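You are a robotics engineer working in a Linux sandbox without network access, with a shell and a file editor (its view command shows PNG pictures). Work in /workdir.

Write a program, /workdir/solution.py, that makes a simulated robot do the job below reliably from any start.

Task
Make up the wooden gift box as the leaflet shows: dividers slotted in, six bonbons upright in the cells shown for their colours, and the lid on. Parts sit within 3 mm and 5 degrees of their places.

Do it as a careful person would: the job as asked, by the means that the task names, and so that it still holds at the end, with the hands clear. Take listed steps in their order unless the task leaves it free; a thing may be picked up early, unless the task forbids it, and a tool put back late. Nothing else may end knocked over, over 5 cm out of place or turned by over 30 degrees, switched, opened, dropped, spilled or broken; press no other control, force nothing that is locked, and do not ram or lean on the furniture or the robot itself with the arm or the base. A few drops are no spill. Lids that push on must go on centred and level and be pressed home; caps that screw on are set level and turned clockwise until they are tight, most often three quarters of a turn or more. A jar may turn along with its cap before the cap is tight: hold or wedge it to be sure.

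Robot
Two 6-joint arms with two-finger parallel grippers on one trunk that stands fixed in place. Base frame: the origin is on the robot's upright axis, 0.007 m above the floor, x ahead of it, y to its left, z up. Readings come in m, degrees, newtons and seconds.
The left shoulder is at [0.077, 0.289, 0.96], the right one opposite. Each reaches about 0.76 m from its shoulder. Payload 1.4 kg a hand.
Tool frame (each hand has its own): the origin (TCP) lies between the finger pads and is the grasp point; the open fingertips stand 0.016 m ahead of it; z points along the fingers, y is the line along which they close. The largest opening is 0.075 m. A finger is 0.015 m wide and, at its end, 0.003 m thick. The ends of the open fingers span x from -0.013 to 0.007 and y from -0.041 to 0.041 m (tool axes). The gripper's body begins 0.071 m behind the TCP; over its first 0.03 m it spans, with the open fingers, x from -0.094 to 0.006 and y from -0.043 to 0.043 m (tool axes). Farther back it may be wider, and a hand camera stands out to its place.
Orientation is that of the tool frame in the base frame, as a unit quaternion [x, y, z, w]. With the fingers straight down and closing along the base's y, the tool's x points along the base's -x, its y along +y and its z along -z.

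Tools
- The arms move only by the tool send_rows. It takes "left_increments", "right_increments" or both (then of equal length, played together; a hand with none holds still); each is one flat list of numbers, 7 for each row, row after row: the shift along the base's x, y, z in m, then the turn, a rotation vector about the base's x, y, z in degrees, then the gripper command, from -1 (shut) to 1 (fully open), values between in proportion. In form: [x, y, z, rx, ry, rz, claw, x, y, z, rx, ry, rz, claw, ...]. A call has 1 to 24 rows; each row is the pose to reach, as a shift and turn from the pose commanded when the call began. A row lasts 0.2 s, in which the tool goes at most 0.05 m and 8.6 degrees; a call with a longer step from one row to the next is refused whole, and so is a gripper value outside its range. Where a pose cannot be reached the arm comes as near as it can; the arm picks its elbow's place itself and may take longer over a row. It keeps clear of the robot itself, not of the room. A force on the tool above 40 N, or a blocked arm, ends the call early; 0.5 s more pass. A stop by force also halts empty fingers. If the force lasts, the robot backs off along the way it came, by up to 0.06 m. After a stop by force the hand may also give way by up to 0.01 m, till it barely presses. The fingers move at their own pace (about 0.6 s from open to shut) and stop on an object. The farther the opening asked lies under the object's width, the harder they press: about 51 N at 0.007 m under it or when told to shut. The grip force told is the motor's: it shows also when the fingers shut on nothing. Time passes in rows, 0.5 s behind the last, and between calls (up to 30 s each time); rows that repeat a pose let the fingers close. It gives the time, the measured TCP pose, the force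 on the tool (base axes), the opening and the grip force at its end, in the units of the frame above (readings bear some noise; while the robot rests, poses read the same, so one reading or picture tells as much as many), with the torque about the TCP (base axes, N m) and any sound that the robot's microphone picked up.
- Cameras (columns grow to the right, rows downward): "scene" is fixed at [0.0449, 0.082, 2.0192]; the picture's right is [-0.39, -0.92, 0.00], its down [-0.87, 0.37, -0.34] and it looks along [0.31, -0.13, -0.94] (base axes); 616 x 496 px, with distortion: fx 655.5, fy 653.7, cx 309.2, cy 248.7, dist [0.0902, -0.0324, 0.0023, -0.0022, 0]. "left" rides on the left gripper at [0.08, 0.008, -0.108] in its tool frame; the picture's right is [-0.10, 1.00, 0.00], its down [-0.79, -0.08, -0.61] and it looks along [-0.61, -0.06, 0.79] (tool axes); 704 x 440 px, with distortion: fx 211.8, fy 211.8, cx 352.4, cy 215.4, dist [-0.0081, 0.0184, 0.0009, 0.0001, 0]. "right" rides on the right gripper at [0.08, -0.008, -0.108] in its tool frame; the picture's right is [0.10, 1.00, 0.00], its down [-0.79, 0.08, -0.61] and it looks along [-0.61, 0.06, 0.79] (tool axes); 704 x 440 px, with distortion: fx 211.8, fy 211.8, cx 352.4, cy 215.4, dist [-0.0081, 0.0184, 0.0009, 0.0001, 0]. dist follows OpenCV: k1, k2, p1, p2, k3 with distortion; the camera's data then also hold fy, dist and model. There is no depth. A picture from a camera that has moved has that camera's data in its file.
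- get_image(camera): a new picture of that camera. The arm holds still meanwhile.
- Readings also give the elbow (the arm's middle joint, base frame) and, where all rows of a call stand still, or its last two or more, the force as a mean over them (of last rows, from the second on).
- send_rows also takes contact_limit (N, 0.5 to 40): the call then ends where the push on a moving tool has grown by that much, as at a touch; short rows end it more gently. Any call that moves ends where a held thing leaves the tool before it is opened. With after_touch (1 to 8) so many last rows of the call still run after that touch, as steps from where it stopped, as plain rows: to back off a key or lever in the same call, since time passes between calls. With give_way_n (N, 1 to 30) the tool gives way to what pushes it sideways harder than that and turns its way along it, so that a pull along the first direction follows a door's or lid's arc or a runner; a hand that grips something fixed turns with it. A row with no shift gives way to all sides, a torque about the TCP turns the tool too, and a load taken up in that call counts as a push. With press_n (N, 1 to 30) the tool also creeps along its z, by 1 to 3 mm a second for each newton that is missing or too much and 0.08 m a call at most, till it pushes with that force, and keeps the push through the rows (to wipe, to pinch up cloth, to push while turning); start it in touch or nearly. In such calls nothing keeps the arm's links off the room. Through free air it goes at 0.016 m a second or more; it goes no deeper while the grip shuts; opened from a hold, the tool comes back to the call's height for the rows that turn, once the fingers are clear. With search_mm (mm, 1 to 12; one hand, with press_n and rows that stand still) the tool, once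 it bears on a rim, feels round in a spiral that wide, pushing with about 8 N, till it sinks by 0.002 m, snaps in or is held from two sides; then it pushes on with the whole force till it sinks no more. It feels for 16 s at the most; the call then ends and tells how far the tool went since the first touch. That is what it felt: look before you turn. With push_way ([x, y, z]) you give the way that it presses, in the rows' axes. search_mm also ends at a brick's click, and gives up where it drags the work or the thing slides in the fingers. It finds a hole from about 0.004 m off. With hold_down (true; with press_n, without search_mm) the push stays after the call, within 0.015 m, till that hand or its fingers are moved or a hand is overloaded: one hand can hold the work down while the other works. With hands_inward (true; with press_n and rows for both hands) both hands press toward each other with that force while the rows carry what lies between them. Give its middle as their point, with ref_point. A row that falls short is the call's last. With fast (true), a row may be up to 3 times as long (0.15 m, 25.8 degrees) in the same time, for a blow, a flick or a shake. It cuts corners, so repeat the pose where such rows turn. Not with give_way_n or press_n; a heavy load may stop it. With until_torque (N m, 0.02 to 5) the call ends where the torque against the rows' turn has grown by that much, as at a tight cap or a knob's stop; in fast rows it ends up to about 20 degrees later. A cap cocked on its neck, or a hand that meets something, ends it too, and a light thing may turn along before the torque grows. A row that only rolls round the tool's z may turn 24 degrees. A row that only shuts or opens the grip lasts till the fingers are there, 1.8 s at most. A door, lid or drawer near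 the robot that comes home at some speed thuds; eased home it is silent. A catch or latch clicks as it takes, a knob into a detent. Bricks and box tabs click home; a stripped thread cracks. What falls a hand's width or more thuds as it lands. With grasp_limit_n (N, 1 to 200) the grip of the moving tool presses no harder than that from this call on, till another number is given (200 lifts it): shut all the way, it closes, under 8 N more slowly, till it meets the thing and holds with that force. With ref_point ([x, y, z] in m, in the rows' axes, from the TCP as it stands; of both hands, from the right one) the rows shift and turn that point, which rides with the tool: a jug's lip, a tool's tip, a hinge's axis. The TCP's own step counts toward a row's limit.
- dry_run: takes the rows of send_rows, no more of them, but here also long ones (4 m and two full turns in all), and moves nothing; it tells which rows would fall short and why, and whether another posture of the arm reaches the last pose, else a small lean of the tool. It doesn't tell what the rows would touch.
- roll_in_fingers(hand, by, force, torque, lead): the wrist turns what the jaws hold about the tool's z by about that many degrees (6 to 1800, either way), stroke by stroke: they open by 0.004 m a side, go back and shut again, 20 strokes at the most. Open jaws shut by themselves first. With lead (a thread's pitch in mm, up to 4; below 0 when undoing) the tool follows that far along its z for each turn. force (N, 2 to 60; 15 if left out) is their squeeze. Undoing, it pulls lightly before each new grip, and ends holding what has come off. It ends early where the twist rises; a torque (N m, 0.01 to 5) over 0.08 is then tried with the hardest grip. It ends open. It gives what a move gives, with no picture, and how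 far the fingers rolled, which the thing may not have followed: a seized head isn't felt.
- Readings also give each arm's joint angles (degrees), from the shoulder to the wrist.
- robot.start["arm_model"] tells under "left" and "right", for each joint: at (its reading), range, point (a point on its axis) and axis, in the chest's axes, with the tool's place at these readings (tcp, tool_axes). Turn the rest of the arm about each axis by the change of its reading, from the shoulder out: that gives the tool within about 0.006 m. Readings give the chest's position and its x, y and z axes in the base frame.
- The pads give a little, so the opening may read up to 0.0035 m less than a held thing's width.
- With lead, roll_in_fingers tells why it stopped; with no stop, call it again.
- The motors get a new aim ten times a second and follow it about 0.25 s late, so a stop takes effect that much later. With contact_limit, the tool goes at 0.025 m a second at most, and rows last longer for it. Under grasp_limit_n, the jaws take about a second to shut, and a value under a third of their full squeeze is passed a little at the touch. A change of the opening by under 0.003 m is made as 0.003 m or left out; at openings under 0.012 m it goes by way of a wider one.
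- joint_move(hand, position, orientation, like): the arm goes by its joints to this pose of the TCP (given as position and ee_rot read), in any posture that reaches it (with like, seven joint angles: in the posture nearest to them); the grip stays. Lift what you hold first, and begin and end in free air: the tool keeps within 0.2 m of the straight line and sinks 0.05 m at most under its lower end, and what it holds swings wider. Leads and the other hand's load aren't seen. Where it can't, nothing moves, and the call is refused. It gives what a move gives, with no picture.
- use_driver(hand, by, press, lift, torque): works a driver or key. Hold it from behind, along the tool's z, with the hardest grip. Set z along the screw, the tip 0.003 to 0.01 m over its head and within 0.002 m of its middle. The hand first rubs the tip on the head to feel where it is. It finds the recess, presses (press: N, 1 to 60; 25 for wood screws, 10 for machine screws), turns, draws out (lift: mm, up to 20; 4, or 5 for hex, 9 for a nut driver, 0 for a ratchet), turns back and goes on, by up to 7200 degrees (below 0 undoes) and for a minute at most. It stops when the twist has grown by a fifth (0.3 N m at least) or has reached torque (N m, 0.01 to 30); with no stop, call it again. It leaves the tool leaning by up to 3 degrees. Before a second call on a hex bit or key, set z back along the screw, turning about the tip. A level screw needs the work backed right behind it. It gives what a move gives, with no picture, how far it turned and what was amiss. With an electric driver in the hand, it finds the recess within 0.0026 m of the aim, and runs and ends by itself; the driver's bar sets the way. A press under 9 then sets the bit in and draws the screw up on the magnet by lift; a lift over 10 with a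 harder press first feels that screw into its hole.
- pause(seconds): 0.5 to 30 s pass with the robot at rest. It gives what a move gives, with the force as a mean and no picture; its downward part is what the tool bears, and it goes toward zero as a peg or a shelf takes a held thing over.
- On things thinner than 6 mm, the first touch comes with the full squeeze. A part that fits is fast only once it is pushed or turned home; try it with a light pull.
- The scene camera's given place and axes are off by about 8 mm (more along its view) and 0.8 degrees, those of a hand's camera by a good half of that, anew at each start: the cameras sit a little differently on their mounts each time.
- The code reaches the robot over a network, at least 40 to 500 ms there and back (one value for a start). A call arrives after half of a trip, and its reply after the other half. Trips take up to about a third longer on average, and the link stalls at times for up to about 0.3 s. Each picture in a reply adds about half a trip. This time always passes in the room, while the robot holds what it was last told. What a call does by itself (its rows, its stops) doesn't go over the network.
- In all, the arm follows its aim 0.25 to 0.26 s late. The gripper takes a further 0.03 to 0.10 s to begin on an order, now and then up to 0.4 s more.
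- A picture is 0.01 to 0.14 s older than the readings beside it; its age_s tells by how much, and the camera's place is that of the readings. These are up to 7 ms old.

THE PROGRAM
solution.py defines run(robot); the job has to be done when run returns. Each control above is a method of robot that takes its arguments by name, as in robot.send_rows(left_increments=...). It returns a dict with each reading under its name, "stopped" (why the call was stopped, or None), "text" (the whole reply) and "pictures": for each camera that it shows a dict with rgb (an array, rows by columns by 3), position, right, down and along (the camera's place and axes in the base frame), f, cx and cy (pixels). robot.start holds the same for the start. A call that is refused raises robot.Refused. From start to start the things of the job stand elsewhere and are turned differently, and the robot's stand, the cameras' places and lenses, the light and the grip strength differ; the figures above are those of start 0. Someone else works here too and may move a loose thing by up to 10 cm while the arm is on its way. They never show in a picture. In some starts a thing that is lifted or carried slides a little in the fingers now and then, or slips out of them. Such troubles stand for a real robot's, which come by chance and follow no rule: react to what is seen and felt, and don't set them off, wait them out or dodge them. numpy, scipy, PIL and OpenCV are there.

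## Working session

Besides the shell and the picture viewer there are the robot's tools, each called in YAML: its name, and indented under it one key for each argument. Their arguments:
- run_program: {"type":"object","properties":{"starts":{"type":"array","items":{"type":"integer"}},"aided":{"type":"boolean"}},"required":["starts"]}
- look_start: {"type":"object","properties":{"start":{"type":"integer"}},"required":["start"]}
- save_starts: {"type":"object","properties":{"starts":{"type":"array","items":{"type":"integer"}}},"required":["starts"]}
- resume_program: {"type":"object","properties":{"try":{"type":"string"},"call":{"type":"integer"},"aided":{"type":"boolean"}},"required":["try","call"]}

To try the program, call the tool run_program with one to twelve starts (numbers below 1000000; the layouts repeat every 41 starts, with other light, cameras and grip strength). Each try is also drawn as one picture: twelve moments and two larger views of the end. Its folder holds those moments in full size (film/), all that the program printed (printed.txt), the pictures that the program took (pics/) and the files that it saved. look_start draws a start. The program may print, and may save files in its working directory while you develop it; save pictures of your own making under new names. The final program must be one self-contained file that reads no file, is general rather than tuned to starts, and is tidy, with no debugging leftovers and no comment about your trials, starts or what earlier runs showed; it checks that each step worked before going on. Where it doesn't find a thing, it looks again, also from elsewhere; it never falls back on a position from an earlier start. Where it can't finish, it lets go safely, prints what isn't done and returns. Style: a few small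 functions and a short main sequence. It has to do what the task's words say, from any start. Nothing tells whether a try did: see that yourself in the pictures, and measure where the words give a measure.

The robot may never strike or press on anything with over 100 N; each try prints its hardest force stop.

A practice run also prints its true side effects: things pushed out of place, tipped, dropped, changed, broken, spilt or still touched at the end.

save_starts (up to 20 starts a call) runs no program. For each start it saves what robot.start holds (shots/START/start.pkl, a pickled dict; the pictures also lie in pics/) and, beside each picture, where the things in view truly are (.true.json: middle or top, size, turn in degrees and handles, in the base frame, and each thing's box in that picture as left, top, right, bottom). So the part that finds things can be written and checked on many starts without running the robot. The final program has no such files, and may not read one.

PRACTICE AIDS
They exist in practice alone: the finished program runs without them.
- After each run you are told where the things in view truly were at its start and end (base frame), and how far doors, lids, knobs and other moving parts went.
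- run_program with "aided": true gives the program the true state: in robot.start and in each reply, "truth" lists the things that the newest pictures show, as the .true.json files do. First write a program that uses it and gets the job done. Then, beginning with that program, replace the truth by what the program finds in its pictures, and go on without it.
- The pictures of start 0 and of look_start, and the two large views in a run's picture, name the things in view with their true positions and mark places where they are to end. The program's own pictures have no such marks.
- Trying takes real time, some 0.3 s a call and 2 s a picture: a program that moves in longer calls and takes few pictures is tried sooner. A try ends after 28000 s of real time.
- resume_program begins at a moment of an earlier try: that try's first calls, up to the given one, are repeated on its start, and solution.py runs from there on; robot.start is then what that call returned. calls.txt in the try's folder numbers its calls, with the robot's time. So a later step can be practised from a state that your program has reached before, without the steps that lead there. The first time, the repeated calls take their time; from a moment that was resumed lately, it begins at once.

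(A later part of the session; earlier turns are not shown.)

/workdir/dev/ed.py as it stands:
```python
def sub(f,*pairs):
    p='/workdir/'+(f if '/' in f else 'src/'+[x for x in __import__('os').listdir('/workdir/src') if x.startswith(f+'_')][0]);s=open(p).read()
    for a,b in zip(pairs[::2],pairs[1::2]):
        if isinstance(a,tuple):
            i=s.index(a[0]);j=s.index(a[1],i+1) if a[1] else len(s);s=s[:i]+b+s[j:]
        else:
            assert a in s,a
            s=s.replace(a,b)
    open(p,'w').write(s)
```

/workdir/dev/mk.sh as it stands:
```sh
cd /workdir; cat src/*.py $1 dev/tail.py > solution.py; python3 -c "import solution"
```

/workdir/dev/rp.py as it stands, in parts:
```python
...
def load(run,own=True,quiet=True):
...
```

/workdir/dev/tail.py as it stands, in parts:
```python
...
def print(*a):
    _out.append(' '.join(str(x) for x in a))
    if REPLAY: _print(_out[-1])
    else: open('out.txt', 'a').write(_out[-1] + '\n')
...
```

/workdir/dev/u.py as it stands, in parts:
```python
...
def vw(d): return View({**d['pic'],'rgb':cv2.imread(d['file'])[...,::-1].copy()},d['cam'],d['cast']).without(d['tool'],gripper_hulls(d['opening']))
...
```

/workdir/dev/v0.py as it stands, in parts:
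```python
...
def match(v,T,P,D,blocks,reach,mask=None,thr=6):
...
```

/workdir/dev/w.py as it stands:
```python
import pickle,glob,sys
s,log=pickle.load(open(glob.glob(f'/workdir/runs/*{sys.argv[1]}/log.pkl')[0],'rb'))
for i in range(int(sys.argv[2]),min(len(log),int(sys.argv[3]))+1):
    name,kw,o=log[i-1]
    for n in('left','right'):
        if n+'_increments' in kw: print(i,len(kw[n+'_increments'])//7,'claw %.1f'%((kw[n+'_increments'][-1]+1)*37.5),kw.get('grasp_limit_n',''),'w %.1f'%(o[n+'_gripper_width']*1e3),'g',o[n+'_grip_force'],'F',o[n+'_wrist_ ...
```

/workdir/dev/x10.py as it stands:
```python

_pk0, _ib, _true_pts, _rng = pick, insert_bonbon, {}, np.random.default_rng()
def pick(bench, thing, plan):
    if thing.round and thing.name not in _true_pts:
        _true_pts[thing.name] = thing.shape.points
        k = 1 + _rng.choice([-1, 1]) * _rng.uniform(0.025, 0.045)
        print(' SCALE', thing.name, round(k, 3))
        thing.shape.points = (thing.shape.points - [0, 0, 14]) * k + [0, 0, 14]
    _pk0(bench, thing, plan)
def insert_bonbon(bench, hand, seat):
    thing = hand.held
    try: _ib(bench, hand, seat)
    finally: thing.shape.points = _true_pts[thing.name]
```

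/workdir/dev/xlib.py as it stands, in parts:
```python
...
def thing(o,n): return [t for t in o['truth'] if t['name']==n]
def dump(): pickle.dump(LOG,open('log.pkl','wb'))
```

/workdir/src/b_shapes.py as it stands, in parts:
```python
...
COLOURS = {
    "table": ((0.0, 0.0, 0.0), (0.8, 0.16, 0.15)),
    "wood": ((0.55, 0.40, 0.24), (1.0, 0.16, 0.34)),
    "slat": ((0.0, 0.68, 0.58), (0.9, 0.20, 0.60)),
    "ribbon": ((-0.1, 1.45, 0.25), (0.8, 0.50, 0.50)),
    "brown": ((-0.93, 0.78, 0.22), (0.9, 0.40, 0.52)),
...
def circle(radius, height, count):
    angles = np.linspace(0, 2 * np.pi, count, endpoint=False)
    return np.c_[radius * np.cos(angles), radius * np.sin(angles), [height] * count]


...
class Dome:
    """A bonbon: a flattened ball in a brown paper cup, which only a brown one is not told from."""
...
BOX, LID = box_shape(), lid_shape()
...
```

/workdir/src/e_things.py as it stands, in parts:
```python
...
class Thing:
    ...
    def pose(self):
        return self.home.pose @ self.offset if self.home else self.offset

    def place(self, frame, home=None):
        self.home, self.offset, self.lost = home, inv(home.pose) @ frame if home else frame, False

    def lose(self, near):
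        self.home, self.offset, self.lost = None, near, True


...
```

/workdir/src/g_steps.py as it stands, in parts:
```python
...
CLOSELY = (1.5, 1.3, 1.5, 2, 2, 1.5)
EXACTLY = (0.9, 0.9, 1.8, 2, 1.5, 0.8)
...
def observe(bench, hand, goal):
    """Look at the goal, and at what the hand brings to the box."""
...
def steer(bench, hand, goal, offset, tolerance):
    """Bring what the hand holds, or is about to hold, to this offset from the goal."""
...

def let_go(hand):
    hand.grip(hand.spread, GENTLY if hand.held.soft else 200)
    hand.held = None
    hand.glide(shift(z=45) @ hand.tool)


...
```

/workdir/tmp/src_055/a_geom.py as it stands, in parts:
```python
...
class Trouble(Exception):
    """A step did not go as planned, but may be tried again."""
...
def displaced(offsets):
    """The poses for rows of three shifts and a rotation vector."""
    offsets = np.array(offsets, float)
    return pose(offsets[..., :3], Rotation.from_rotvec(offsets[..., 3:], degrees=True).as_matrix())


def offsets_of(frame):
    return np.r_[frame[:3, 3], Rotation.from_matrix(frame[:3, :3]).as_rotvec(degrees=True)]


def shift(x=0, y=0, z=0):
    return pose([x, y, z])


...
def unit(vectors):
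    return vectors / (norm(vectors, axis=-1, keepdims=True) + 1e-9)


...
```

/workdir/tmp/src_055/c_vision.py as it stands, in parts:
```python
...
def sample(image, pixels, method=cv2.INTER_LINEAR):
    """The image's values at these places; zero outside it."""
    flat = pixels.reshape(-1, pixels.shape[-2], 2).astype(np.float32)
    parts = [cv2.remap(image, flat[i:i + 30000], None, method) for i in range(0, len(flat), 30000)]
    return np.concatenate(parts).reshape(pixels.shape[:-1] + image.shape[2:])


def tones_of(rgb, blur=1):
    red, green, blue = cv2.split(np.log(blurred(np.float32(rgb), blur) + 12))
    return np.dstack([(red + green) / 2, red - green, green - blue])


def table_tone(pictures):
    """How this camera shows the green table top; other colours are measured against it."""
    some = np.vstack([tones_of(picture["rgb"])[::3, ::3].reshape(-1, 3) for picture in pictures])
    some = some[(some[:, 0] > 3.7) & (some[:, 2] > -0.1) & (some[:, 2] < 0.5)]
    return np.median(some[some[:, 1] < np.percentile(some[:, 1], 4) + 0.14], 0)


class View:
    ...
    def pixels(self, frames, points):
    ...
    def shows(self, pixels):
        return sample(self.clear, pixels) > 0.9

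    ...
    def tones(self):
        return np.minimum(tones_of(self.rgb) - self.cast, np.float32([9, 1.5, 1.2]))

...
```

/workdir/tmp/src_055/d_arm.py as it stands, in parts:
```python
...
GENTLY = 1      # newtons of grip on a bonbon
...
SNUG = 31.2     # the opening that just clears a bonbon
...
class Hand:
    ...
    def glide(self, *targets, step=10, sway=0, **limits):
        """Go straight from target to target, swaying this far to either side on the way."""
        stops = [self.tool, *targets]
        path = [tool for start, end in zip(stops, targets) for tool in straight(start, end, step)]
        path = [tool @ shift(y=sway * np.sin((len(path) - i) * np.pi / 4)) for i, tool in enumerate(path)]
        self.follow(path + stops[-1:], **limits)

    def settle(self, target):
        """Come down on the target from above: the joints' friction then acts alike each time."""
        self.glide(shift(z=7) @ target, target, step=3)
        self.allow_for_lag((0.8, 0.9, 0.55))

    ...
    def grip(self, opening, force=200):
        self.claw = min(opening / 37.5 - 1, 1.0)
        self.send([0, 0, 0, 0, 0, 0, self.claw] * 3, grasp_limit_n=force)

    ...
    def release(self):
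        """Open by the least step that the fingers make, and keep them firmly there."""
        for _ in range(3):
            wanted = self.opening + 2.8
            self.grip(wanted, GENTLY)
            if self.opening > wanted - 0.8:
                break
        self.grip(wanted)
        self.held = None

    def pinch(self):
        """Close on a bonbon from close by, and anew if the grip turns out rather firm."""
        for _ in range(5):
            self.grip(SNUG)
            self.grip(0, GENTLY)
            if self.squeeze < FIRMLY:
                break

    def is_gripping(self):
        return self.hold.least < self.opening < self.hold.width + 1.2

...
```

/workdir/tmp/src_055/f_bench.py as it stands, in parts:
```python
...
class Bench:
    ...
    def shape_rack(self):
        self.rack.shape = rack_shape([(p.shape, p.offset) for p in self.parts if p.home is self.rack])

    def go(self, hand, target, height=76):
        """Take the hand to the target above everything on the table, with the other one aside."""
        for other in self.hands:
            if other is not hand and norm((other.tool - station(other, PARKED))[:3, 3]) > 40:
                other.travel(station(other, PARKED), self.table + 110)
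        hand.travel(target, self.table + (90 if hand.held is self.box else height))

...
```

View /workdir/tmp/a.png

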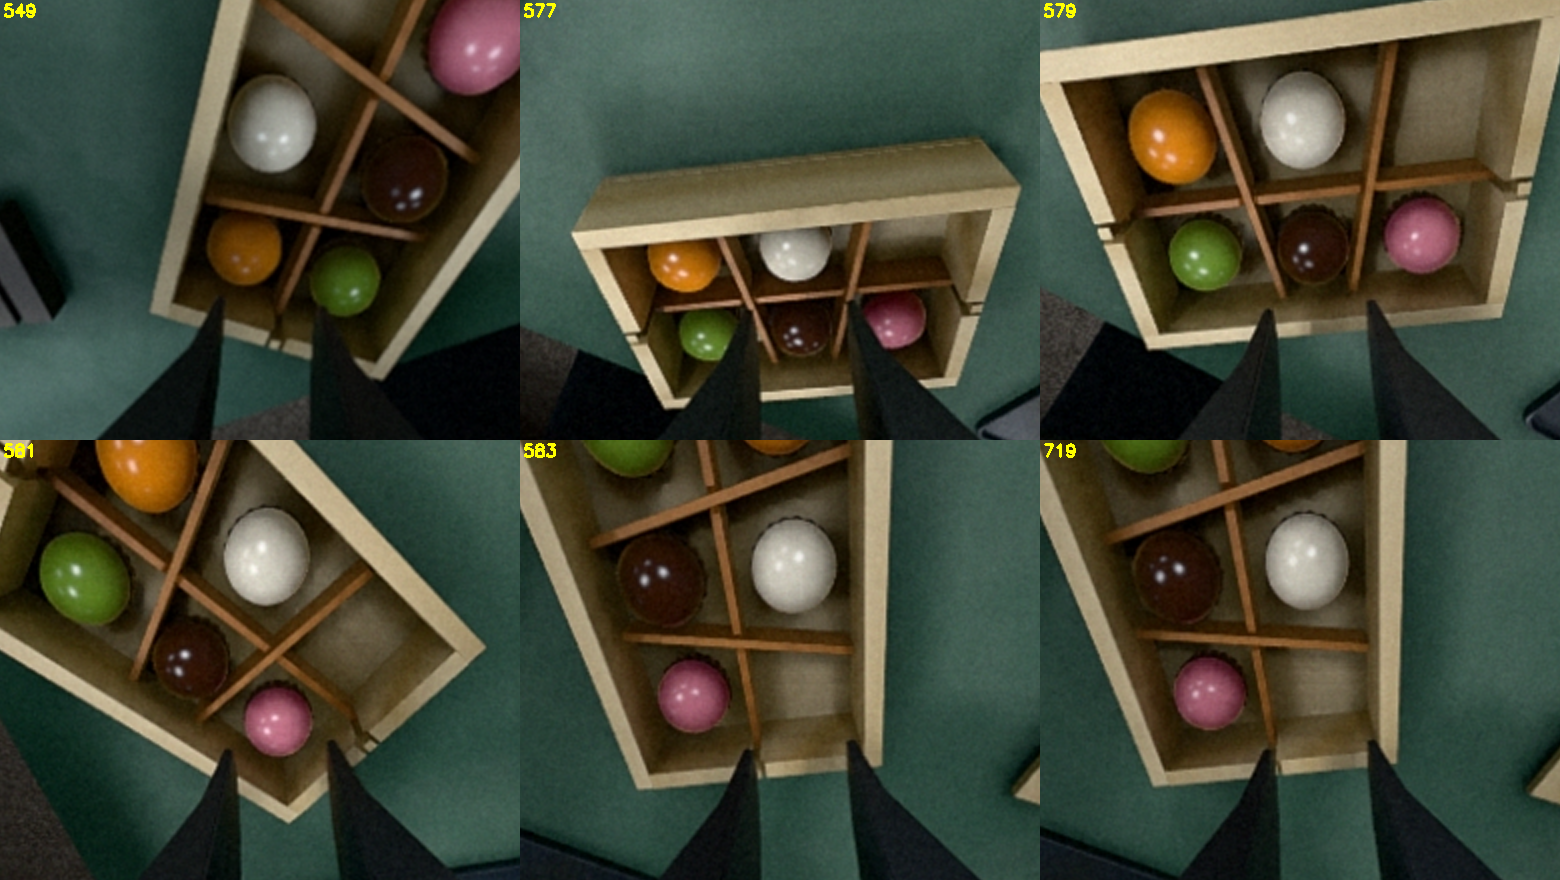

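```bash
cd /workdir/dev && cat > t131.py <<'E'
from u import *
import rp
np.set_printoptions(precision=2)
G,r=rp.load('057_start292')
ns=sorted(r.idx)
im=lambda n:cv2.imread(r.idx[n])[...,::-1].copy()
cl,cr=(table_tone([{'rgb':im(n)} for n in ns[i:i+5]]) for i in (0,5));print(cl,cr)
for n,c,(x,y) in ((549,cr,(272,122)),(579,cl,(1302-1040,120)),(581,cl,(266,115)),(583,cl,(793-520,125))):
    t=tones_of(im(n))-c;x=220+x//2;y=40+y//2
    p=sample(t,np.array([x,y])+circle(15,0,12)[:,:2]);print(n,np.percentile(p,[10,50,90],0).T.tolist().__repr__()[:0],np.percentile(p,[10,50,90],0).T)
E
python3 t131.py; ls /workdir/tmp/*.pkl | tr '\n' ' '; cat t120.py; cat t29.py
```

```text
[ 4.3 -0.4  0.1] [ 4.5 -0.3  0.1]
549  [[ 0.1  0.4  0.7]
 [ 0.3  0.3  0.4]
 [-0.  -0.   0.1]]
579  [[ 0.7  0.9  1.1]
 [ 0.4  0.4  0.4]
 [-0.1 -0.1 -0. ]]
581  [[ 0.6  0.9  1.1]
 [ 0.4  0.4  0.4]
 [-0.1 -0.1 -0. ]]
583  [[ 0.8  0.9  1. ]
 [ 0.4  0.4  0.4]
 [-0.1 -0.1 -0. ]]
/workdir/tmp/032_start104.pkl /workdir/tmp/032_start125.pkl /workdir/tmp/032_start132.pkl /workdir/tmp/032_start135.pkl /workdir/tmp/032_start54.pkl /workdir/tmp/032_start77.pkl /workdir/tmp/034_start174.pkl /workdir/tmp/034_start178.pkl /workdir/tmp/034_start179.pkl /workdir/tmp/034_start181.pkl /workdir/tmp/034_start183.pkl /workdir/tmp/034_start187.pkl /workdir/tmp/034_start188.pkl /workdir/tmp/034_start190.pkl /workdir/tmp/034_start191.pkl /workdir/tmp/034_start195.pkl /workdir/tmp/036_start174.pkl /workdir/tmp/036_start199.pkl /workdir/tmp/036_start202.pkl /workdir/tmp/036_start204.pkl /workdir/tmp/040_start205.pkl /workdir/tmp/040_start206.pkl /workdir/tmp/040_start207.pkl /workdir/tmp/040_start208.pkl /workdir/tmp/040_start209.pkl /workdir/tmp/040_start210.pkl /workdir/tmp/040_start211.pkl /workdir/tmp/040_start212.pkl /workdir/tmp/040_start213.pkl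 /workdir/tmp/040_start229.pkl /workdir/tmp/043_start208.pkl /workdir/tmp/043_start229.pkl /workdir/tmp/044_start214.pkl /workdir/tmp/044_start216.pkl /workdir/tmp/044_start217.pkl /workdir/tmp/044_start218.pkl /workdir/tmp/044_start221.pkl /workdir/tmp/044_start223.pkl /workdir/tmp/044_start225.pkl /workdir/tmp/044_start226.pkl /workdir/tmp/044_start227.pkl /workdir/tmp/044_start230.pkl /workdir/tmp/045_start217.pkl /workdir/tmp/045_start223.pkl /workdir/tmp/045_start233.pkl /workdir/tmp/045_start234.pkl /workdir/tmp/045_start235.pkl /workdir/tmp/045_start237.pkl /workdir/tmp/045_start238.pkl /workdir/tmp/045_start239.pkl /workdir/tmp/045_start241.pkl /workdir/tmp/045_start242.pkl /workdir/tmp/046_start217.pkl /workdir/tmp/046_start238.pkl /workdir/tmp/047_start235.pkl /workdir/tmp/047_start238.pkl /workdir/tmp/047_start242.pkl /workdir/tmp/048_start243.pkl /workdir/tmp/048_start244.pkl /workdir/tmp/048_start245.pkl /workdir/tmp/048_start246.pkl /workdir/tmp/049_start247.pkl /workdir/tmp/049_start248.pkl /workdir/tmp/049_start250.pkl /workdir/tmp/049_start251.pkl /workdir/tmp/049_start252.pkl /workdir/tmp/049_start253.pkl /workdir/tmp/049_start254.pkl /workdir/tmp/049_start255.pkl /workdir/tmp/049_start256.pkl /workdir/tmp/050_start257.pkl /workdir/tmp/050_start258.pkl /workdir/tmp/050_start259.pkl /workdir/tmp/050_start261.pkl /workdir/tmp/boxobs.pkl /workdir/tmp/fallen.pkl /workdir/tmp/fq.pkl /workdir/tmp/lies0.pkl /workdir/tmp/lies1.pkl /workdir/tmp/mt257.pkl /workdir/tmp/mt259.pkl /workdir/tmp/picks.pkl """all match_tipped calls of some runs, with their views -> tmp/mt.pkl"""
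import rp,sys,pickle,numpy as np,cv2
O=[]
for run in sys.argv[1:]:
    G,r=rp.load(run);m=G['match_tipped']
    def w(v,shapes,guesses,reach):
        o=m(v,shapes,guesses,reach);n=v.picture['n']
        O.append(dict(run=run,n=n,file=r.idx[n],pic={k:x for k,x in v.picture.items() if k!='rgb'},cam=v.camera,cast=v.cast,clear=cv2.imencode('.png',np.uint8(v.clear))[1],colour=shapes[0].colour,tilts=[s.tilt for s in shapes],guesses=np.array(guesses),reach=reach,res=(o[0],o[1].tilt,o[2]),truth=r.log[n-1][2].get('truth')));return o
    G['match_tipped']=w;rp.play(G,r,1e9,())
pickle.dump(O,open('/workdir/tmp/mt%s.pkl'%sys.argv[1][-3:],'wb'))
"""collect (picture, camera, cast, tool, opening, box pose, held, truth) for runs"""
import rp,sys,pickle,numpy as np
for run in sys.argv[1:]:
    G,r=rp.load(run);D={};H=G['Hand'];look=H.look;B=G['Bench'];find=B.find
    def l(h):
        v=look(h);n=v.picture['n'];D[n]=dict(file=r.idx[n],pic={k:x for k,x in v.picture.items() if k!='rgb'},cam=v.camera,cast=v.cast,tool=h.tool,opening=h.opening,hand=h.name,held=h.held and h.held.name,grasp=h.grasp,spot=h.hold and h.hold.spot,truth=r.log[n-1][2].get('truth'),found={},before={});return v
    def f(b,v,t,*a):
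        D[v.picture['n']]['before'][t.name]=t.pose;D[v.picture['n']]['table']=b.table
        D[v.picture['n']]['in']={p.name:p.offset for p in b.parts if p.home is b.box}
        ok=find(b,v,t,*a)
        if ok: D[v.picture['n']]['found'][t.name]=t.pose
        return ok
    HS={}
    def l2(h): HS[h.name]=h;return l(h)
    H.look=l2;B.find=f;rp.play(G,r,1e9,())
    for n in [n for n in r.idx if n not in D]:
        h=HS[r.log[n-1][1]['camera']];h.note([x[2] for x in r.log[:n] if x[0]=='send_rows'][-1]);h.held=None;r.n=n-1;l(h);D[n]['table']=[d['table'] for d in D.values() if 'table' in d][0]
    pickle.dump(D,open(f'/workdir/tmp/{run}.pkl','wb'))
```

```bash
cd /workdir/dev && cat > t132.py <<'E'
from u import *
S={c:Dome(c) for c in ('green','brown','pink','orange','white','purple')};O=[]
for f in sorted(glob.glob('/workdir/tmp/0*_start*.pkl')):
    D=pickle.load(open(f,'rb'));cnt={}
    for n,d in sorted(D.items())[::-1]:
        if d['held'] or not os.path.exists(d['file']): continue
        items=[(k.split()[0],'dish',T) for k,T in d['found'].items() if 'bonbon' in k and k.split()[0] in S and k not in d.get('in',{})]
        if 'box' in d['found']:
            B=d['found']['box']
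            for k,o in d.get('in',{}).items():
                if 'bonbon' in k and unit((inv(B@o)@d['cam'])[:3,3])[2]>.95: items.append((k.split()[0],'box',B@o))
        items=[i for i in items if cnt.get((i[0],i[1],d['hand']),0)<1]
        if not items: continue
        v=vw(d)
        for c,w,T in items:
            cnt[c,w,d['hand']]=1;p=v.pixels(T,S[c].spots[0][1]);p=p[v.shows(p)]
            if len(p)>6: O.append((f[-16:-4],n,c,w,d['cast'],sample(v.tones,p)))
pickle.dump(O,open('/workdir/tmp/tones.pk','wb'));print(len(O))
E
timeout 550 python3 t132.py; cat > t133.py <<'E'
from u import *
np.set_printoptions(precision=2)
O=pickle.load(open('/workdir/tmp/tones.pk','rb'))
print('casts',np.percentile([o[4] for o in O],[0,5,50,95,100],0).T)
for c in ('green','brown','pink','orange','white','purple'):
    m,s=np.array(COLOURS[c])
    for w in('dish','box'):
        A=[o for o in O if o[2:4]==(c,w)];M=np.array([np.median(o[5],0) for o in A]);d=np.array([np.percentile(norm((o[5]-m)/s,axis=1),40) for o in A])
        print(c,w,len(A),'mean',M.mean(0),'sd',M.std(0),'d40',np.percentile(d,[50,90,100]),'corr cast',np.array([np.corrcoef(M[:,i],[o[4][i] for o in A])[0,1] for i in range(3)]))
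    print('   model',m,s)
E
python3 t133.py
```

```text
911
casts [[ 4.12  4.25  4.52  4.76  4.9 ]
 [-0.46 -0.38 -0.27 -0.21 -0.2 ]
 [ 0.06  0.09  0.15  0.23  0.27]]
green dish 78 mean [-0.12  0.01  1.15] sd [0.16 0.03 0.07] d40 [0.6  0.68 0.78] corr cast [-0.58 -0.74  0.41]
green box 96 mean [0.09 0.07 1.06] sd [0.17 0.07 0.11] d40 [0.58 0.74 3.85] corr cast [-0.45 -0.29  0.21]
   model [0.   0.02 0.9 ] [0.9  0.17 0.52]
brown dish 67 mean [-1.06  0.84  0.31] sd [0.14 0.06 0.11] d40 [0.49 0.63 0.77] corr cast [-0.59 -0.73 -0.35]
brown box 88 mean [-0.75  0.79  0.5 ] sd [0.11 0.06 0.09] d40 [0.65 0.81 1.03] corr cast [-0.4  -0.75 -0.06]
   model [-0.93  0.78  0.22] [0.9  0.4  0.52]
pink dish 58 mean [ 0.08  0.86 -0.32] sd [0.19 0.08 0.03] d40 [0.36 0.62 0.77] corr cast [-0.39 -0.12 -0.45]
pink box 96 mean [ 0.17  0.88 -0.28] sd [0.16 0.09 0.04] d40 [0.43 0.66 0.89] corr cast [-0.19 -0.52 -0.34]
   model [ 0.15  0.78 -0.27] [0.9  0.35 0.22]
orange dish 58 mean [0.18 0.76 1.2 ] sd [0.15 0.04 0.  ] d40 [0.34 0.49 0.86] corr cast [-0.52 -0.81 -0.  ]
orange box 82 mean [0.38 0.77 1.2 ] sd [0.16 0.04 0.04] d40 [0.38 0.63 0.89] corr cast [-0.58 -0.83 -0.2 ]
   model [0.25 0.73 1.1 ] [0.85 0.2  0.55]
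white dish 55 mean [ 0.37  0.29 -0.05] sd [0.15 0.03 0.01] d40 [0.31 0.5  0.71] corr cast [-0.56 -0.73 -0.52]
white box 89 mean [ 0.64  0.32 -0.05] sd [0.16 0.04 0.02] d40 [0.47 0.84 1.28] corr cast [-0.44 -0.82 -0.69]
   model [ 0.5   0.28 -0.06] [0.75 0.12 0.12]
purple dish 56 mean [-0.78  1.01 -1.3 ] sd [0.15 0.1  0.1 ] d40 [0.48 0.71 0.8 ] corr cast [-0.37 -0.36 -0.43]
purple box 88 mean [-0.64  1.   -1.16] sd [0.2  0.12 0.12] d40 [0.45 0.56 0.73] corr cast [-0.14 -0.36 -0.36]
   model [-0.6   0.88 -1.13] [1.   0.58 0.68]
```

```bash
cd /workdir/dev && cat > t134.py <<'E'
from u import *
np.set_printoptions(precision=2)
O=[]
for f in sorted(glob.glob('/workdir/tmp/0*_start*.pkl')):
    D=pickle.load(open(f,'rb'));cnt={}
    for n,d in sorted(D.items())[::-7]:
        if 'box' not in d['found'] or not os.path.exists(d['file']) or cnt.get(d['hand'],0)>1 or d['held']=='lid': continue
        cnt[d['hand']]=cnt.get(d['hand'],0)+1;v=vw(d);p=v.pixels(d['found']['box'],BOX.spots[0][1]);p=p[v.shows(p)]
        if len(p)>6: O.append((f[-16:-4],n,'wood','box',d['cast'],sample(v.tones,p)))
O+=pickle.load(open('/workdir/tmp/tones.pk','rb'));T=np.array([4.5,-.28,.15])
for c in ('wood','green','brown','pink','orange','white','purple'):
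    m,s=np.array(COLOURS[c]);A=[o for o in O if o[2]==c];M=np.array([np.median(o[5],0) for o in A]);C=np.array([o[4] for o in A])
    print(c,len(A),'slope',np.array([np.polyfit(C[:,i],M[:,i],1)[0] for i in range(3)]),'mean',M.mean(0),end=' ')
    for k in (0,.5):
        d=np.array([np.percentile(norm((o[5]-m+k*(o[4]-T))/s,axis=1),40) for o in A]);print(np.sort(d)[[len(d)//2,-6,-3,-1]],end=' ')
    print()
E
timeout 550 python3 t134.py
```

```text
wood 267 slope [-0.41 -0.58 -0.26] mean [0.71 0.37 0.08] [0.58 0.76 0.78 0.82] [0.54 0.75 0.79 0.81] 
green 174 slope [-0.61 -0.41  0.5 ] mean [-0.01  0.04  1.1 ] [0.59 0.81 0.88 3.85] [0.57 0.75 0.8  3.91] 
brown 155 slope [-0.46 -0.78 -0.47] mean [-0.88  0.81  0.42] [0.57 0.86 0.98 1.03] [0.54 0.85 0.96 1.03] 
pink 154 slope [-0.35 -0.75 -0.29] mean [ 0.13  0.87 -0.3 ] [0.42 0.76 0.77 0.89] [0.41 0.72 0.79 0.85] 
orange 140 slope [-0.68 -0.62 -0.12] mean [0.3  0.77 1.2 ] [0.35 0.69 0.86 0.89] [0.34 0.51 0.56 0.64] 
white 144 slope [-0.7  -0.56 -0.27] mean [ 0.53  0.31 -0.05] [0.4  0.98 1.13 1.28] [0.4  0.67 0.73 0.87] 
purple 144 slope [-0.31 -0.8  -0.96] mean [-0.7   1.   -1.22] [0.46 0.73 0.76 0.8 ] [0.44 0.72 0.77 0.81] 
```

```bash
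cd /workdir/dev && PYTHONPATH=. python3 - <<'E'
from ed import sub
sub('c','''            middle, spread = np.float32(COLOURS[name])
''','''            middle, spread = np.float32(COLOURS[name])
            if name != "table":     # other things share only half of what is odd in the table's tone
                middle -= (self.cast - GREEN_TOP) / 2
''')
sub('b','''# Brightness, red over green and green over blue (logarithms, less those of the green table
# top), each with its tolerance.
''','''# Tones are the logarithms of brightness, of red over green and of green over blue. A colour is
# given by its tones less those of the green table top, and by their tolerances.
GREEN_TOP = (4.5, -0.28, 0.15)
''','"brown": ((-0.93, 0.78, 0.22)','"brown": ((-0.9, 0.80, 0.28)','"white": ((0.5, 0.28, -0.06), (0.75, 0.12, 0.12))','"white": ((0.5, 0.30, -0.05), (0.75, 0.13, 0.12))')
E
cat > t135.py <<'E'
from t123 import *
for lo,hi in((-2,0),(0,2),(2,3),(3,4),(4,5),(5,9)):
    S=[r for r in R if lo<=r['t0'][2]<hi and np.hypot(*(r['t1']-r['t0'])[:2])<9]
    m=np.array([(r['t1']-r['t0'])[:2] for r in S]);print(lo,hi,len(S),np.sqrt((m**2).mean(0)).round(2).tolist(),abs(m).max(0))
E
python3 t135.py 040 044 045 049 053 054 056 057
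```

```text
-2 0 16 [0.34, 1.43] [1.3 4.4]
0 2 177 [0.46, 0.7] [1.3 2.7]
2 3 133 [0.67, 0.84] [2.2 3.1]
3 4 40 [1.01, 0.78] [3.1 2.8]
4 5 9 [1.08, 0.75] [2.5 1.5]
5 9 10 [0.77, 1.29] [2.1 2.3]
```

```bash
cd /workdir/dev && cat > t136.py <<'E'
import glob,sys,pickle,re,numpy as np
for d in sorted(d for a in sys.argv[1:] for d in glob.glob(f'/workdir/runs/{a}*')):
    try: start,log=pickle.load(open(d+'/log.pkl','rb'))
    except: continue
    pk=None
    for l in open(d+'/out.txt'):
        m=re.match(r' PICK #(\d+) (\w+) (\w+)',l)
        if m: pk=m
        m=re.match(r'   #(\d+) TEXT',l)
        if m and log[int(m[1])-1][2]['stopped'] and 'contact' not in l and 'touch' not in l:
            n=int(m[1]);h='left' if 'left_increments' in log[n-1][1] else 'right'
            k=n-1
            while 'grasp_limit_n' not in log[k-1][1]: k-=1
            print(d[14:17],d[-3:],n,pk[2],'+%d'%(n-k),'w%.1f f%.1f'%(log[k-1][2][h+'_gripper_width']*1e3,log[k-1][2][h+'_grip_force']),'-> %.1f'%(log[n-1][2][h+'_gripper_width']*1e3),end=' | ')
        if 'missed' in l: print(d[14:17],d[-3:],pk[2],'MISSED',end=' | ')
E
python3 t136.py 040 044 045 049 053 054 056 057
```

```text
040 205 348 lid +10 w47.0 f51.3 -> 47.0 | 040 206 330 lid +10 w13.2 f50.0 -> 13.2 | 040 207 334 lid +9 w13.1 f49.9 -> 13.1 | 040 208 143 green +5 w27.8 f3.5 -> 0.0 | 040 208 144 green +6 w27.8 f3.5 -> 0.0 | 040 209 351 lid +8 w47.0 f54.6 -> 47.0 | 040 210 43 long +13 w2.0 f53.9 -> 2.0 | 040 210 53 long +7 w2.0 f54.4 -> 2.0 | 040 210 428 lid +8 w13.0 f53.6 -> 13.0 | 040 211 403 lid +9 w13.2 f52.0 -> 13.2 | 040 212 342 lid +9 w13.2 f58.6 -> 13.2 | 040 213 350 lid +11 w13.0 f54.8 -> 13.0 | 040 229 162 brown +2 w27.7 f4.4 -> 12.0 | 044 214 53 long +5 w2.0 f55.3 -> 2.0 | 044 214 470 lid +10 w13.1 f56.6 -> 13.0 | 044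 216 542 lid +11 w47.1 f54.2 -> 47.1 | 044 217 83 long +2 w1.9 f53.0 -> 1.9 | 044 218 375 lid +9 w46.9 f55.1 -> 46.9 | 044 221 384 lid +11 w13.1 f55.0 -> 13.1 | 044 223 90 short +7 w1.9 f57.8 -> 1.9 | 044 223 432 pink +2 w24.7 f2.6 -> 0.0 | 044 225 450 lid +8 w13.0 f55.7 -> 13.2 | 044 226 65 short +5 w1.8 f53.0 -> 1.8 | 044 226 90 short +5 w1.8 f53.1 -> 1.8 | 044 226 352 purple +2 w28.4 f2.4 -> 13.2 | 044 226 440 lid +9 w13.2 f53.3 -> 13.0 | 044 227 72 short +5 w1.9 f56.5 -> 1.9 | 044 227 385 lid +11 w47.0 f56.8 -> 47.0 | 044 230 464 lid +10 w13.1 f52.7 -> 13.0 | 045 217 349 lid +10 w13.1 f53.1 -> 13.1 | 045 223 365 lid +8 w46.9 f58.5 -> 46.9 | 045 233 400 lid +10 w47.2 f50.4 -> 47.0 | 045 234 417 lid +9 w47.1 f59.2 -> 47.1 | 045 235 366 lid +10 w13.0 f51.0 -> 13.2 | 045 237 390 lid +11 w13.0 f54.1 -> 13.1 | 045 238 320 lid +10 w13.2 f56.0 -> 13.2 | 045 239 452 lid +9 w13.0 f57.7 -> 13.0 | 045 241 331 orange +2 w27.7 f2.6 -> 8.7 | 045 241 461 white +2 w27.7 f3.9 -> 0.4 | 045 241 white MISSED | 045 241 521 white +6 w44.5 f0.0 -> 30.4 | 045 241 white MISSED | 045 242 426 lid +9 w13.1 f53.8 -> 13.1 | 049 247 342 white +3 w28.1 f2.2 -> 15.9 | 049 247 465 lid +12 w13.3 f50.2 -> 13.3 | 049 248 342 lid +12 w13.3 f50.0 -> 13.3 | 049 250 419 lid +13 w47.3 f54.7 -> 47.3 | 049 251 321 lid +12 w13.0 f53.8 -> 13.0 | 049 252 49 long +7 w2.0 f51.9 -> 2.0 | 049 252 349 lid +11 w13.3 f51.9 -> 13.3 | 049 253 365 lid +12 w47.0 f59.2 -> 47.0 | 049 254 169 brown +2 w28.0 f3.5 -> 0.0 | 049 255 101 short +7 w1.8 f56.0 -> 1.8 | 049 255 460 lid +10 w13.0 f55.4 -> 13.0 | 049 256 341 lid +11 w47.1 f50.9 -> 47.1 | 053 267 150 brown +1 w28.0 f2.2 -> 0.0 | 053 267 476 lid +13 w13.2 f53.1 -> 13.2 | 053 268 352 lid +10 w46.9 f57.2 -> 46.9 | 053 269 74 short +6 w1.8 f55.8 -> 1.8 | 053 270 437 lid +10 w47.0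 f51.5 -> 47.1 | 053 271 393 lid +11 w13.0 f53.0 -> 13.0 | 053 272 331 lid +10 w12.9 f60.3 -> 12.9 | 053 273 367 lid +15 w13.2 f56.2 -> 13.2 | 053 274 357 lid +12 w47.1 f50.1 -> 47.1 | 053 275 556 lid +10 w47.1 f58.9 -> 47.1 | 053 276 364 lid +10 w13.2 f51.2 -> 13.2 | 053 277 376 lid +12 w13.3 f59.8 -> 13.3 | 054 269 431 lid +9 w13.0 f56.0 -> 13.0 | 054 279 395 lid +10 w13.0 f55.4 -> 13.2 | 056 280 438 lid +12 w13.1 f58.1 -> 13.1 | 056 284 47 long +6 w2.0 f53.0 -> 2.0 | 056 284 72 long +6 w2.0 f52.9 -> 2.0 | 056 284 91 long +6 w2.0 f52.8 -> 2.0 | 056 284 539 lid +16 w13.0 f53.4 -> 13.2 | 057 290 146 short +6 w1.8 f49.9 -> 1.8 | 057 290 280 brown +1 w27.6 f1.0 -> 20.6 | 057 290 490 orange +1 w24.5 f2.7 -> 6.3 | 057 290 802 lid +9 w47.3 f50.0 -> 47.3 | 057 291 green MISSED | 057 291 421 orange +1 w24.7 f1.5 -> 14.7 | 057 291 436 orange +1 w24.5 f3.9 -> 19.1 | 057 291 451 orange +1 w25.4 f1.0 -> 15.6 | 057 291 466 orange +1 w24.9 f1.5 -> 15.2 | 057 291 481 orange +1 w24.3 f0.9 -> 17.1 | 057 291 496 orange +1 w24.6 f1.4 -> 17.3 | 057 291 511 orange +1 w24.9 f1.1 -> 14.7 | 057 291 526 orange +1 w24.7 f1.6 -> 17.3 | 057 292 119 green +1 w27.2 f1.3 -> 17.0 | 057 292 379 orange +1 w25.1 f3.6 -> 17.4 | 057 292 402 orange +1 w25.2 f5.1 -> 8.6 | 057 292 419 orange +1 w27.3 f1.0 -> 11.2 | 057 293 188 brown +3 w27.5 f3.3 -> 0.0 | 057 293 259 tipped +6 w46.7 f0.0 -> 31.2 | 057 294 130 short +7 w2.0 f59.4 -> 2.0 | 057 294 172 green +1 w24.4 f2.9 -> 0.0 | 057 294 185 green +1 w24.4 f2.6 -> 16.8 | 057 294 198 green +1 w24.9 f2.2 -> 17.4 | 057 294 216 green +6 w25.8 f3.1 -> 15.4 | 057 294 271 tipped +5 w25.8 f3.0 -> 21.7 | 057 294 867 lid +10 w47.0 f59.2 -> 47.0 | 
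```

```bash
cd /workdir && cat runs/04[0459]*/out.txt runs/05[346]*/out.txt | grep -o ' w2[0-9]\.[0-9]$' | sort | uniq -c | awk '{printf "%s:%s ", $2, $1}'; echo; grep -n "" runs/057_start293/out.txt | sed -n '/BACK #188/,$p' | cut -d: -f2- | grep -v '  #[0-9]* box' | cut -c1-150 | head -90
```

```text
w23.8:7 w23.9:1 w24.1:2 w24.6:5 w25.0:6 w25.1:6 w25.3:7 w25.4:2 w26.5:3 w26.7:4 w26.8:3 w26.9:11 w27.3:19 w27.4:25 w27.5:117 w27.6:95 w27.7:177 w27.8:164 w27.9:110 w28.0:53 w28.1:297 w28.2:146 w28.3:105 w28.4:117 w28.5:63 w28.6:71 w28.7:8 w28.8:25 w28.9:15 w29.0:3 
 BACK #188
 SEEK #197 br [375  75] None 0.24 t88 ('T', [348, 42, 753], 146)
 SEEK #207 br [428  85] None 0.23 t88 ('T', [348, 42, 753], 146)
 SEEK #214 br [392 137] None 0.20 t146 ('T', [348, 42, 753], 146)
 SEEK #221 br [348 144] None 0.25 t88 ('T', [348, 42, 753], 146)
 SEEK #228 br [436 129] None 0.29 t88 ('T', [348, 42, 753], 146)
 SEEK #252 br [360  40] ('ti', [355, 36, -78], '') 1.35 t146 ('T', [348, 42, 753], 146)
 CARRY tipped bonbon [355  36 -78] [ 389  303 -105]
 PICK #252 tipped bonbon left at [355.5  36.7 735.6] tilt 0 yaw 12 to yaw -99 roll 0
  #255 tipped bonbon [ 1.  -0.7 26.9  0.  -0.1  0.6] q 1.33 F [0 0 0] z 3.7
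  #258 tipped bonbon [ 0.6  0.3  1.2  0.1 -0.2  0.4] q 1.31 F [0 0 1] z 3.4
   #259 TEXT ["left joints allow a turn about the tool's z of: [180.0, -60.0]", 'stopped in row 3 (left hand): the held thing left the tool; the comma
  #267 tipped bonbon [ 3.2 -4.  42.8  0.2 -0.5  1. ] q 1.32 F [ 1  0 -1] z -0.7
 PICK #267 tipped bonbon left at [394.7 303.  729.5] tilt -38 yaw 75 to yaw -9 roll 0
  #271 tipped bonbon [ 7.8  7.1 22.3  0.1 -0.4  0.6] q 1.22 F [0 1 0] z 0.7
  #274 tipped bonbon [ 3.4 -0.1 -0.5  0.5 -0.1  0.6] q 1.14 F [-2  1  1] z 1.0
  #276 tipped bonbon [ 0.6  0.1  1.2  0.7 -0.   0.8] q 1.19 F [-1  0  1] z 0.6
 SEEK #287 br [391 312] ('ti', [386, 287, -90], '') 1.30 t146 ('T', [374, 296, 752], 180)
 PICK #287 tipped bonbon left at [386.3 287.3 734.3] tilt -38 yaw 90 to yaw -9 roll 0
  #292 tipped bonbon [ 4.9  3.5 26.   0.3 -0.2  0.2] q 1.18 F [ 0 -1  1] z 3.4
  #295 tipped bonbon [ 3.3 -1.1  2.1  0.5  0.   0.5] q 1.00 F [0 1 2] z 0.6
 SEEK #306 br [383 293] ('ti', [393, 275, 149], '') 1.34 t146 ('T', [382, 281, 753], 146)
 CARRY tipped bonbon [393 275 149] [260  95  89]
 PICK #306 tipped bonbon left at [393.3 275.9 733.5] tilt -10 yaw -30 to yaw -9 roll 0
  #310 tipped bonbon [-1.1  0.8 26.8  0.3  0.1  0.1] q 1.32 F [-1  0  0] z 1.0
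  #313 tipped bonbon [ 2.  -0.7  2.3  0.2 -0.   0.4] q 1.32 F [-1  0  1] z -0.5
  #323 tipped bonbon [-0.2  1.5 37.9  0.3 -0.2  0.9] q 1.34 F [ 0  0 -1] z 3.7
 PICK #323 tipped bonbon left at [260.1  96.6 733.9] tilt -38 yaw -90 to yaw -9 roll 0
  #326 tipped bonbon [ 5.4 -0.5 23.   0.4 -0.4  0.8] q 1.23 F [0 1 1] z 3.1
  #329 tipped bonbon [ 2.1 -0.1  0.1  0.6 -0.1  0.5] q 0.98 F [0 0 1] z 2.9
 SEEK #339 br [258  91] ('ti', [263, 93, 92], '') 1.28 t111 ('T', [255, 97, 754], 88)
 PICK #339 tipped bonbon left at [263.8  93.3 733.3] tilt -38 yaw -88 to yaw -9 roll 0
  #343 tipped bonbon [ 4.5 -1.2 26.   0.2 -0.2  0.7] q 1.19 F [-1  0  1] z 2.5
  #346 tipped bonbon [ 4.7 -0.4 -0.6  0.5 -0.2  0.6] q 0.77 F [-1  0  1] z 1.4
  #348 tipped bonbon [ 1.6 -0.2  1.   0.5 -0.   0.5] q 0.83 F [0 0 1] z 1.4
 SEEK #358 br [262  86] ('br', [267, 63, 149], '') 1.28 t0 ('T', [259, 66, 752], 0)
 PICK #358 brown bonbon right at [267.5  63.2 732.3] tilt 15 yaw 60 to yaw 81 roll 0
  #363 brown bonbon [ 1.4 -2.2 21.6 -0.3  0.   0.3] q 0.90 F [0 0 2] z 5.8
  #366 brown bonbon [-0.9  0.   1.4 -0.3 -0.1 -0.1] q 0.87 F [0 0 1] z 5.2
  #375 [ 1.   0.9 49.  -0.5  0.8  0.6] T[ 5.2  0.6 45.5] 1 q 0.99 0.79 slid [ 0.8 -1.3  0. ] F0 w25.4
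  #377 [-1.9  0.8 46.7 -0.1  0.5  0.3] T[ 2.1  1.2 43.5] 1 q 0.97 0.72 slid [ 0.8 -1.3  0. ] F0 w25.4
  #379 [ 1.9 -1.5 24.8 -0.2  0.2  0.3] T[ 5.5 -1.4 21.5] 1 q 0.99 0.97 slid [ 0.8 -1.3  0. ] F0 w25.4
  #381 [-1.5  0.3 20.7  0.   0.5  0.3] T[ 2.2  0.2 17.5] 1 q 0.99 0.95 slid [ 0.8 -1.3  0. ] F0 w25.4
  #383 [ 1.1 -1.2  4.3 -0.3  0.2  0.3] T[ 5.5 -1.4  0.5] 1 q 0.96 1.00 slid [ 0.8 -1.3  0. ] F0 w25.4
  #385 [-0.2 -0.4  3.6 -0.2  0.2  0.3] T[ 3.4 -0.7  0.5] 0 q 0.96 1.00 slid [ 0.8 -1.3  0. ] F3 w25.4
 SEAT #401 brown bonbon inf [ 1.9 -3.8] T[-38.3 -41.9  42.5] 15 0.40
 SEEK #411 br [384  93] None 0.23 t146 ('T', [325, 121, 798], 15)
 SEEK #422 br [428  87] None 0.24 t88 ('T', [307, -409, 934], 10)
 SEEK #429 br [391 138] None 0.24 t88 ('T', [307, -409, 934], 10)
 SEEK #436 br [348 146] None 0.25 t146 ('T', [307, -409, 934], 10)
 SEEK #443 br [435 131] None 0.27 t88 ('T', [307, -409, 934], 10)
 SEEK #471 br [384  93] None 0.19 t88 ('T', [306, -410, 935], 10)
 SEEK #477 br [392 137] None 0.20 t146 ('T', [306, -410, 935], 10)
 SEEK #486 br [428  85] None 0.21 t88 ('T', [306, -410, 935], 10)
 SEEK #493 br [348 144] None 0.23 t88 ('T', [306, -410, 935], 10)
 SEEK #500 br [436 129] None 0.26 t88 ('T', [306, -410, 935], 10)
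Stopping, as the brown bonbon is nowhere to be seen. Not in place: brown bonbon, pink bonbon, orange bonbon, white bonbon, purple bonbon, lid
END calls 523 pics 177 t 1351.1 cpu 111
```

```bash
cd /workdir/dev && PYTHONPATH=. python3 - <<'E'
from ed import sub
sub('d','''            wanted = self.opening + 2.8
''','''            wanted = max(self.opening + 2.8, SNUG - 1)
''','''        """Open by the least step that the fingers make, and keep them firmly there."""
''','''        """Open just clear of a bonbon, by the least step that the fingers make, and keep firmly there."""
''')
sub('g',('def pick(','def let_go('),'''def approach(bench, thing, plan):
    """Bring the open fingers round the thing as planned."""
    hand, hold, boxed = plan.hand, plan.hold, thing.home is bench.box
    hand.hold, hand.grasp = hold, inv(hold.tool)
    above = shift(z=36 if boxed else 24) @ plan.facing @ hold.tool
    hand.spread = SNUG if boxed and thing.soft else hold.width + (8 if boxed else 16)
    hand.grip(hand.spread)
    bench.go(hand, thing.pose @ above)
    observe(bench, hand, thing)
    hand.glide(thing.pose @ above)
    if boxed:
        steer(bench, hand, thing, shift(z=14) @ plan.facing, EXACTLY)
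        hand.glide(thing.pose @ plan.facing @ hold.tool, step=3)
        observe(bench, hand, thing)
        if (inv(thing.pose) @ hand.tool @ hand.grasp)[2, 3] > 3.5:
            raise Trouble(f"the fingers do not get down to the {thing.name}")
    else:
        steer(bench, hand, thing, shift(z=-1.2 * thing.round) @ plan.facing, CLOSELY)


def take_gently(hand, bonbon):
    """Pinch the bonbon. If that catches only its narrow top, it stands farther off than it looks."""
    hand.pinch()
    if bonbon.round and 20 < hand.opening < 26.4:
        farther = pose(4 * unit((hand.tool - hand.tool @ hand.mount)[:3, 3]))
        bonbon.place(farther @ bonbon.pose, bonbon.home)
        hand.grip(hand.spread, GENTLY)
        hand.settle(farther @ hand.tool)
        hand.pinch()


def pick(bench, thing, plan):
    """Take hold of the thing as planned and lift it a little."""
    hand, hold = plan.hand, plan.hold
    thing.misses.append(thing.pose @ plan.facing @ hold.tool)
    approach(bench, thing, plan)
    if thing.soft:
        take_gently(hand, thing)
    else:
        hand.grip(0)
    if not hand.is_gripping():
        hand.grip(hand.spread, GENTLY)
        if thing.soft:
            thing.lose(thing.pose)
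        raise Trouble(f"the fingers have missed the {thing.name}")
    thing.misses.pop()
    error = offsets_of(inv(hand.tool @ hand.grasp @ hold.spot) @ thing.pose @ plan.facing @ hold.spot)
    hand.grasp = hand.grasp @ hold.spot @ displaced(error * [1, 0, 1, 0, 1, 0]) @ inv(hold.spot)
    hand.held, hand.taken_at = thing, hand.tool
    thing.place(thing.pose)
    bench.shape_rack()
    hand.glide(shift(z=16) @ hand.tool, step=6)


''')
E
cd .. && python3 dev/w.py 057_start291 140 150; sh dev/mk.sh dev/x10.py
```

```text
140 4 claw 44.4  w 44.1 g 0.1 F [1.5, 0.1, -1.0] z 803.1
141 16 claw 44.4  w 44.1 g 0.1 F [-0.7, -1.0, 0.6] z 781.1
143 3 claw 31.2 200 w 31.1 g 0.0 F [0.3, 0.9, 0.3] z 780.7
144 3 claw 0.0 1 w 22.2 g 4.5 F [-3.7, -0.2, 6.4] z 780.8
145 3 claw 31.2 200 w 31.5 g 0.1 F [0.0, -1.3, 0.1] z 780.7
146 3 claw 0.0 1 w 23.1 g 2.8 F [0.7, 0.2, -0.5] z 780.8
147 3 claw 44.4 1 w 44.1 g 0.1 F [0.3, -0.5, 1.0] z 780.6
148 14 claw 44.4  w 44.1 g 0.1 F [-0.4, -0.3, -1.8] z 822.0
149 18 claw 44.4  w 44.1 g 0.0 F [-0.1, 0.8, 0.7] z 820.3
```

```bash
cd /workdir/dev && PYTHONPATH=. python3 - <<'E'
from ed import sub
sub('g','if bonbon.round and 20 <','if bonbon.round and not bonbon.home and 20 <','bonbon.place(farther @ bonbon.pose, bonbon.home)','bonbon.place(farther @ bonbon.pose)')
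E
cd .. && sed -i 's/uniform(0.025, 0.045)/uniform(0.02, 0.04)/; s/default_rng()/default_rng(5)/; s/choice(\[-1, 1\])/choice([-1, -1, 1])/' dev/x10.py && sh dev/mk.sh dev/x10.py
```

```text
(no output)
```

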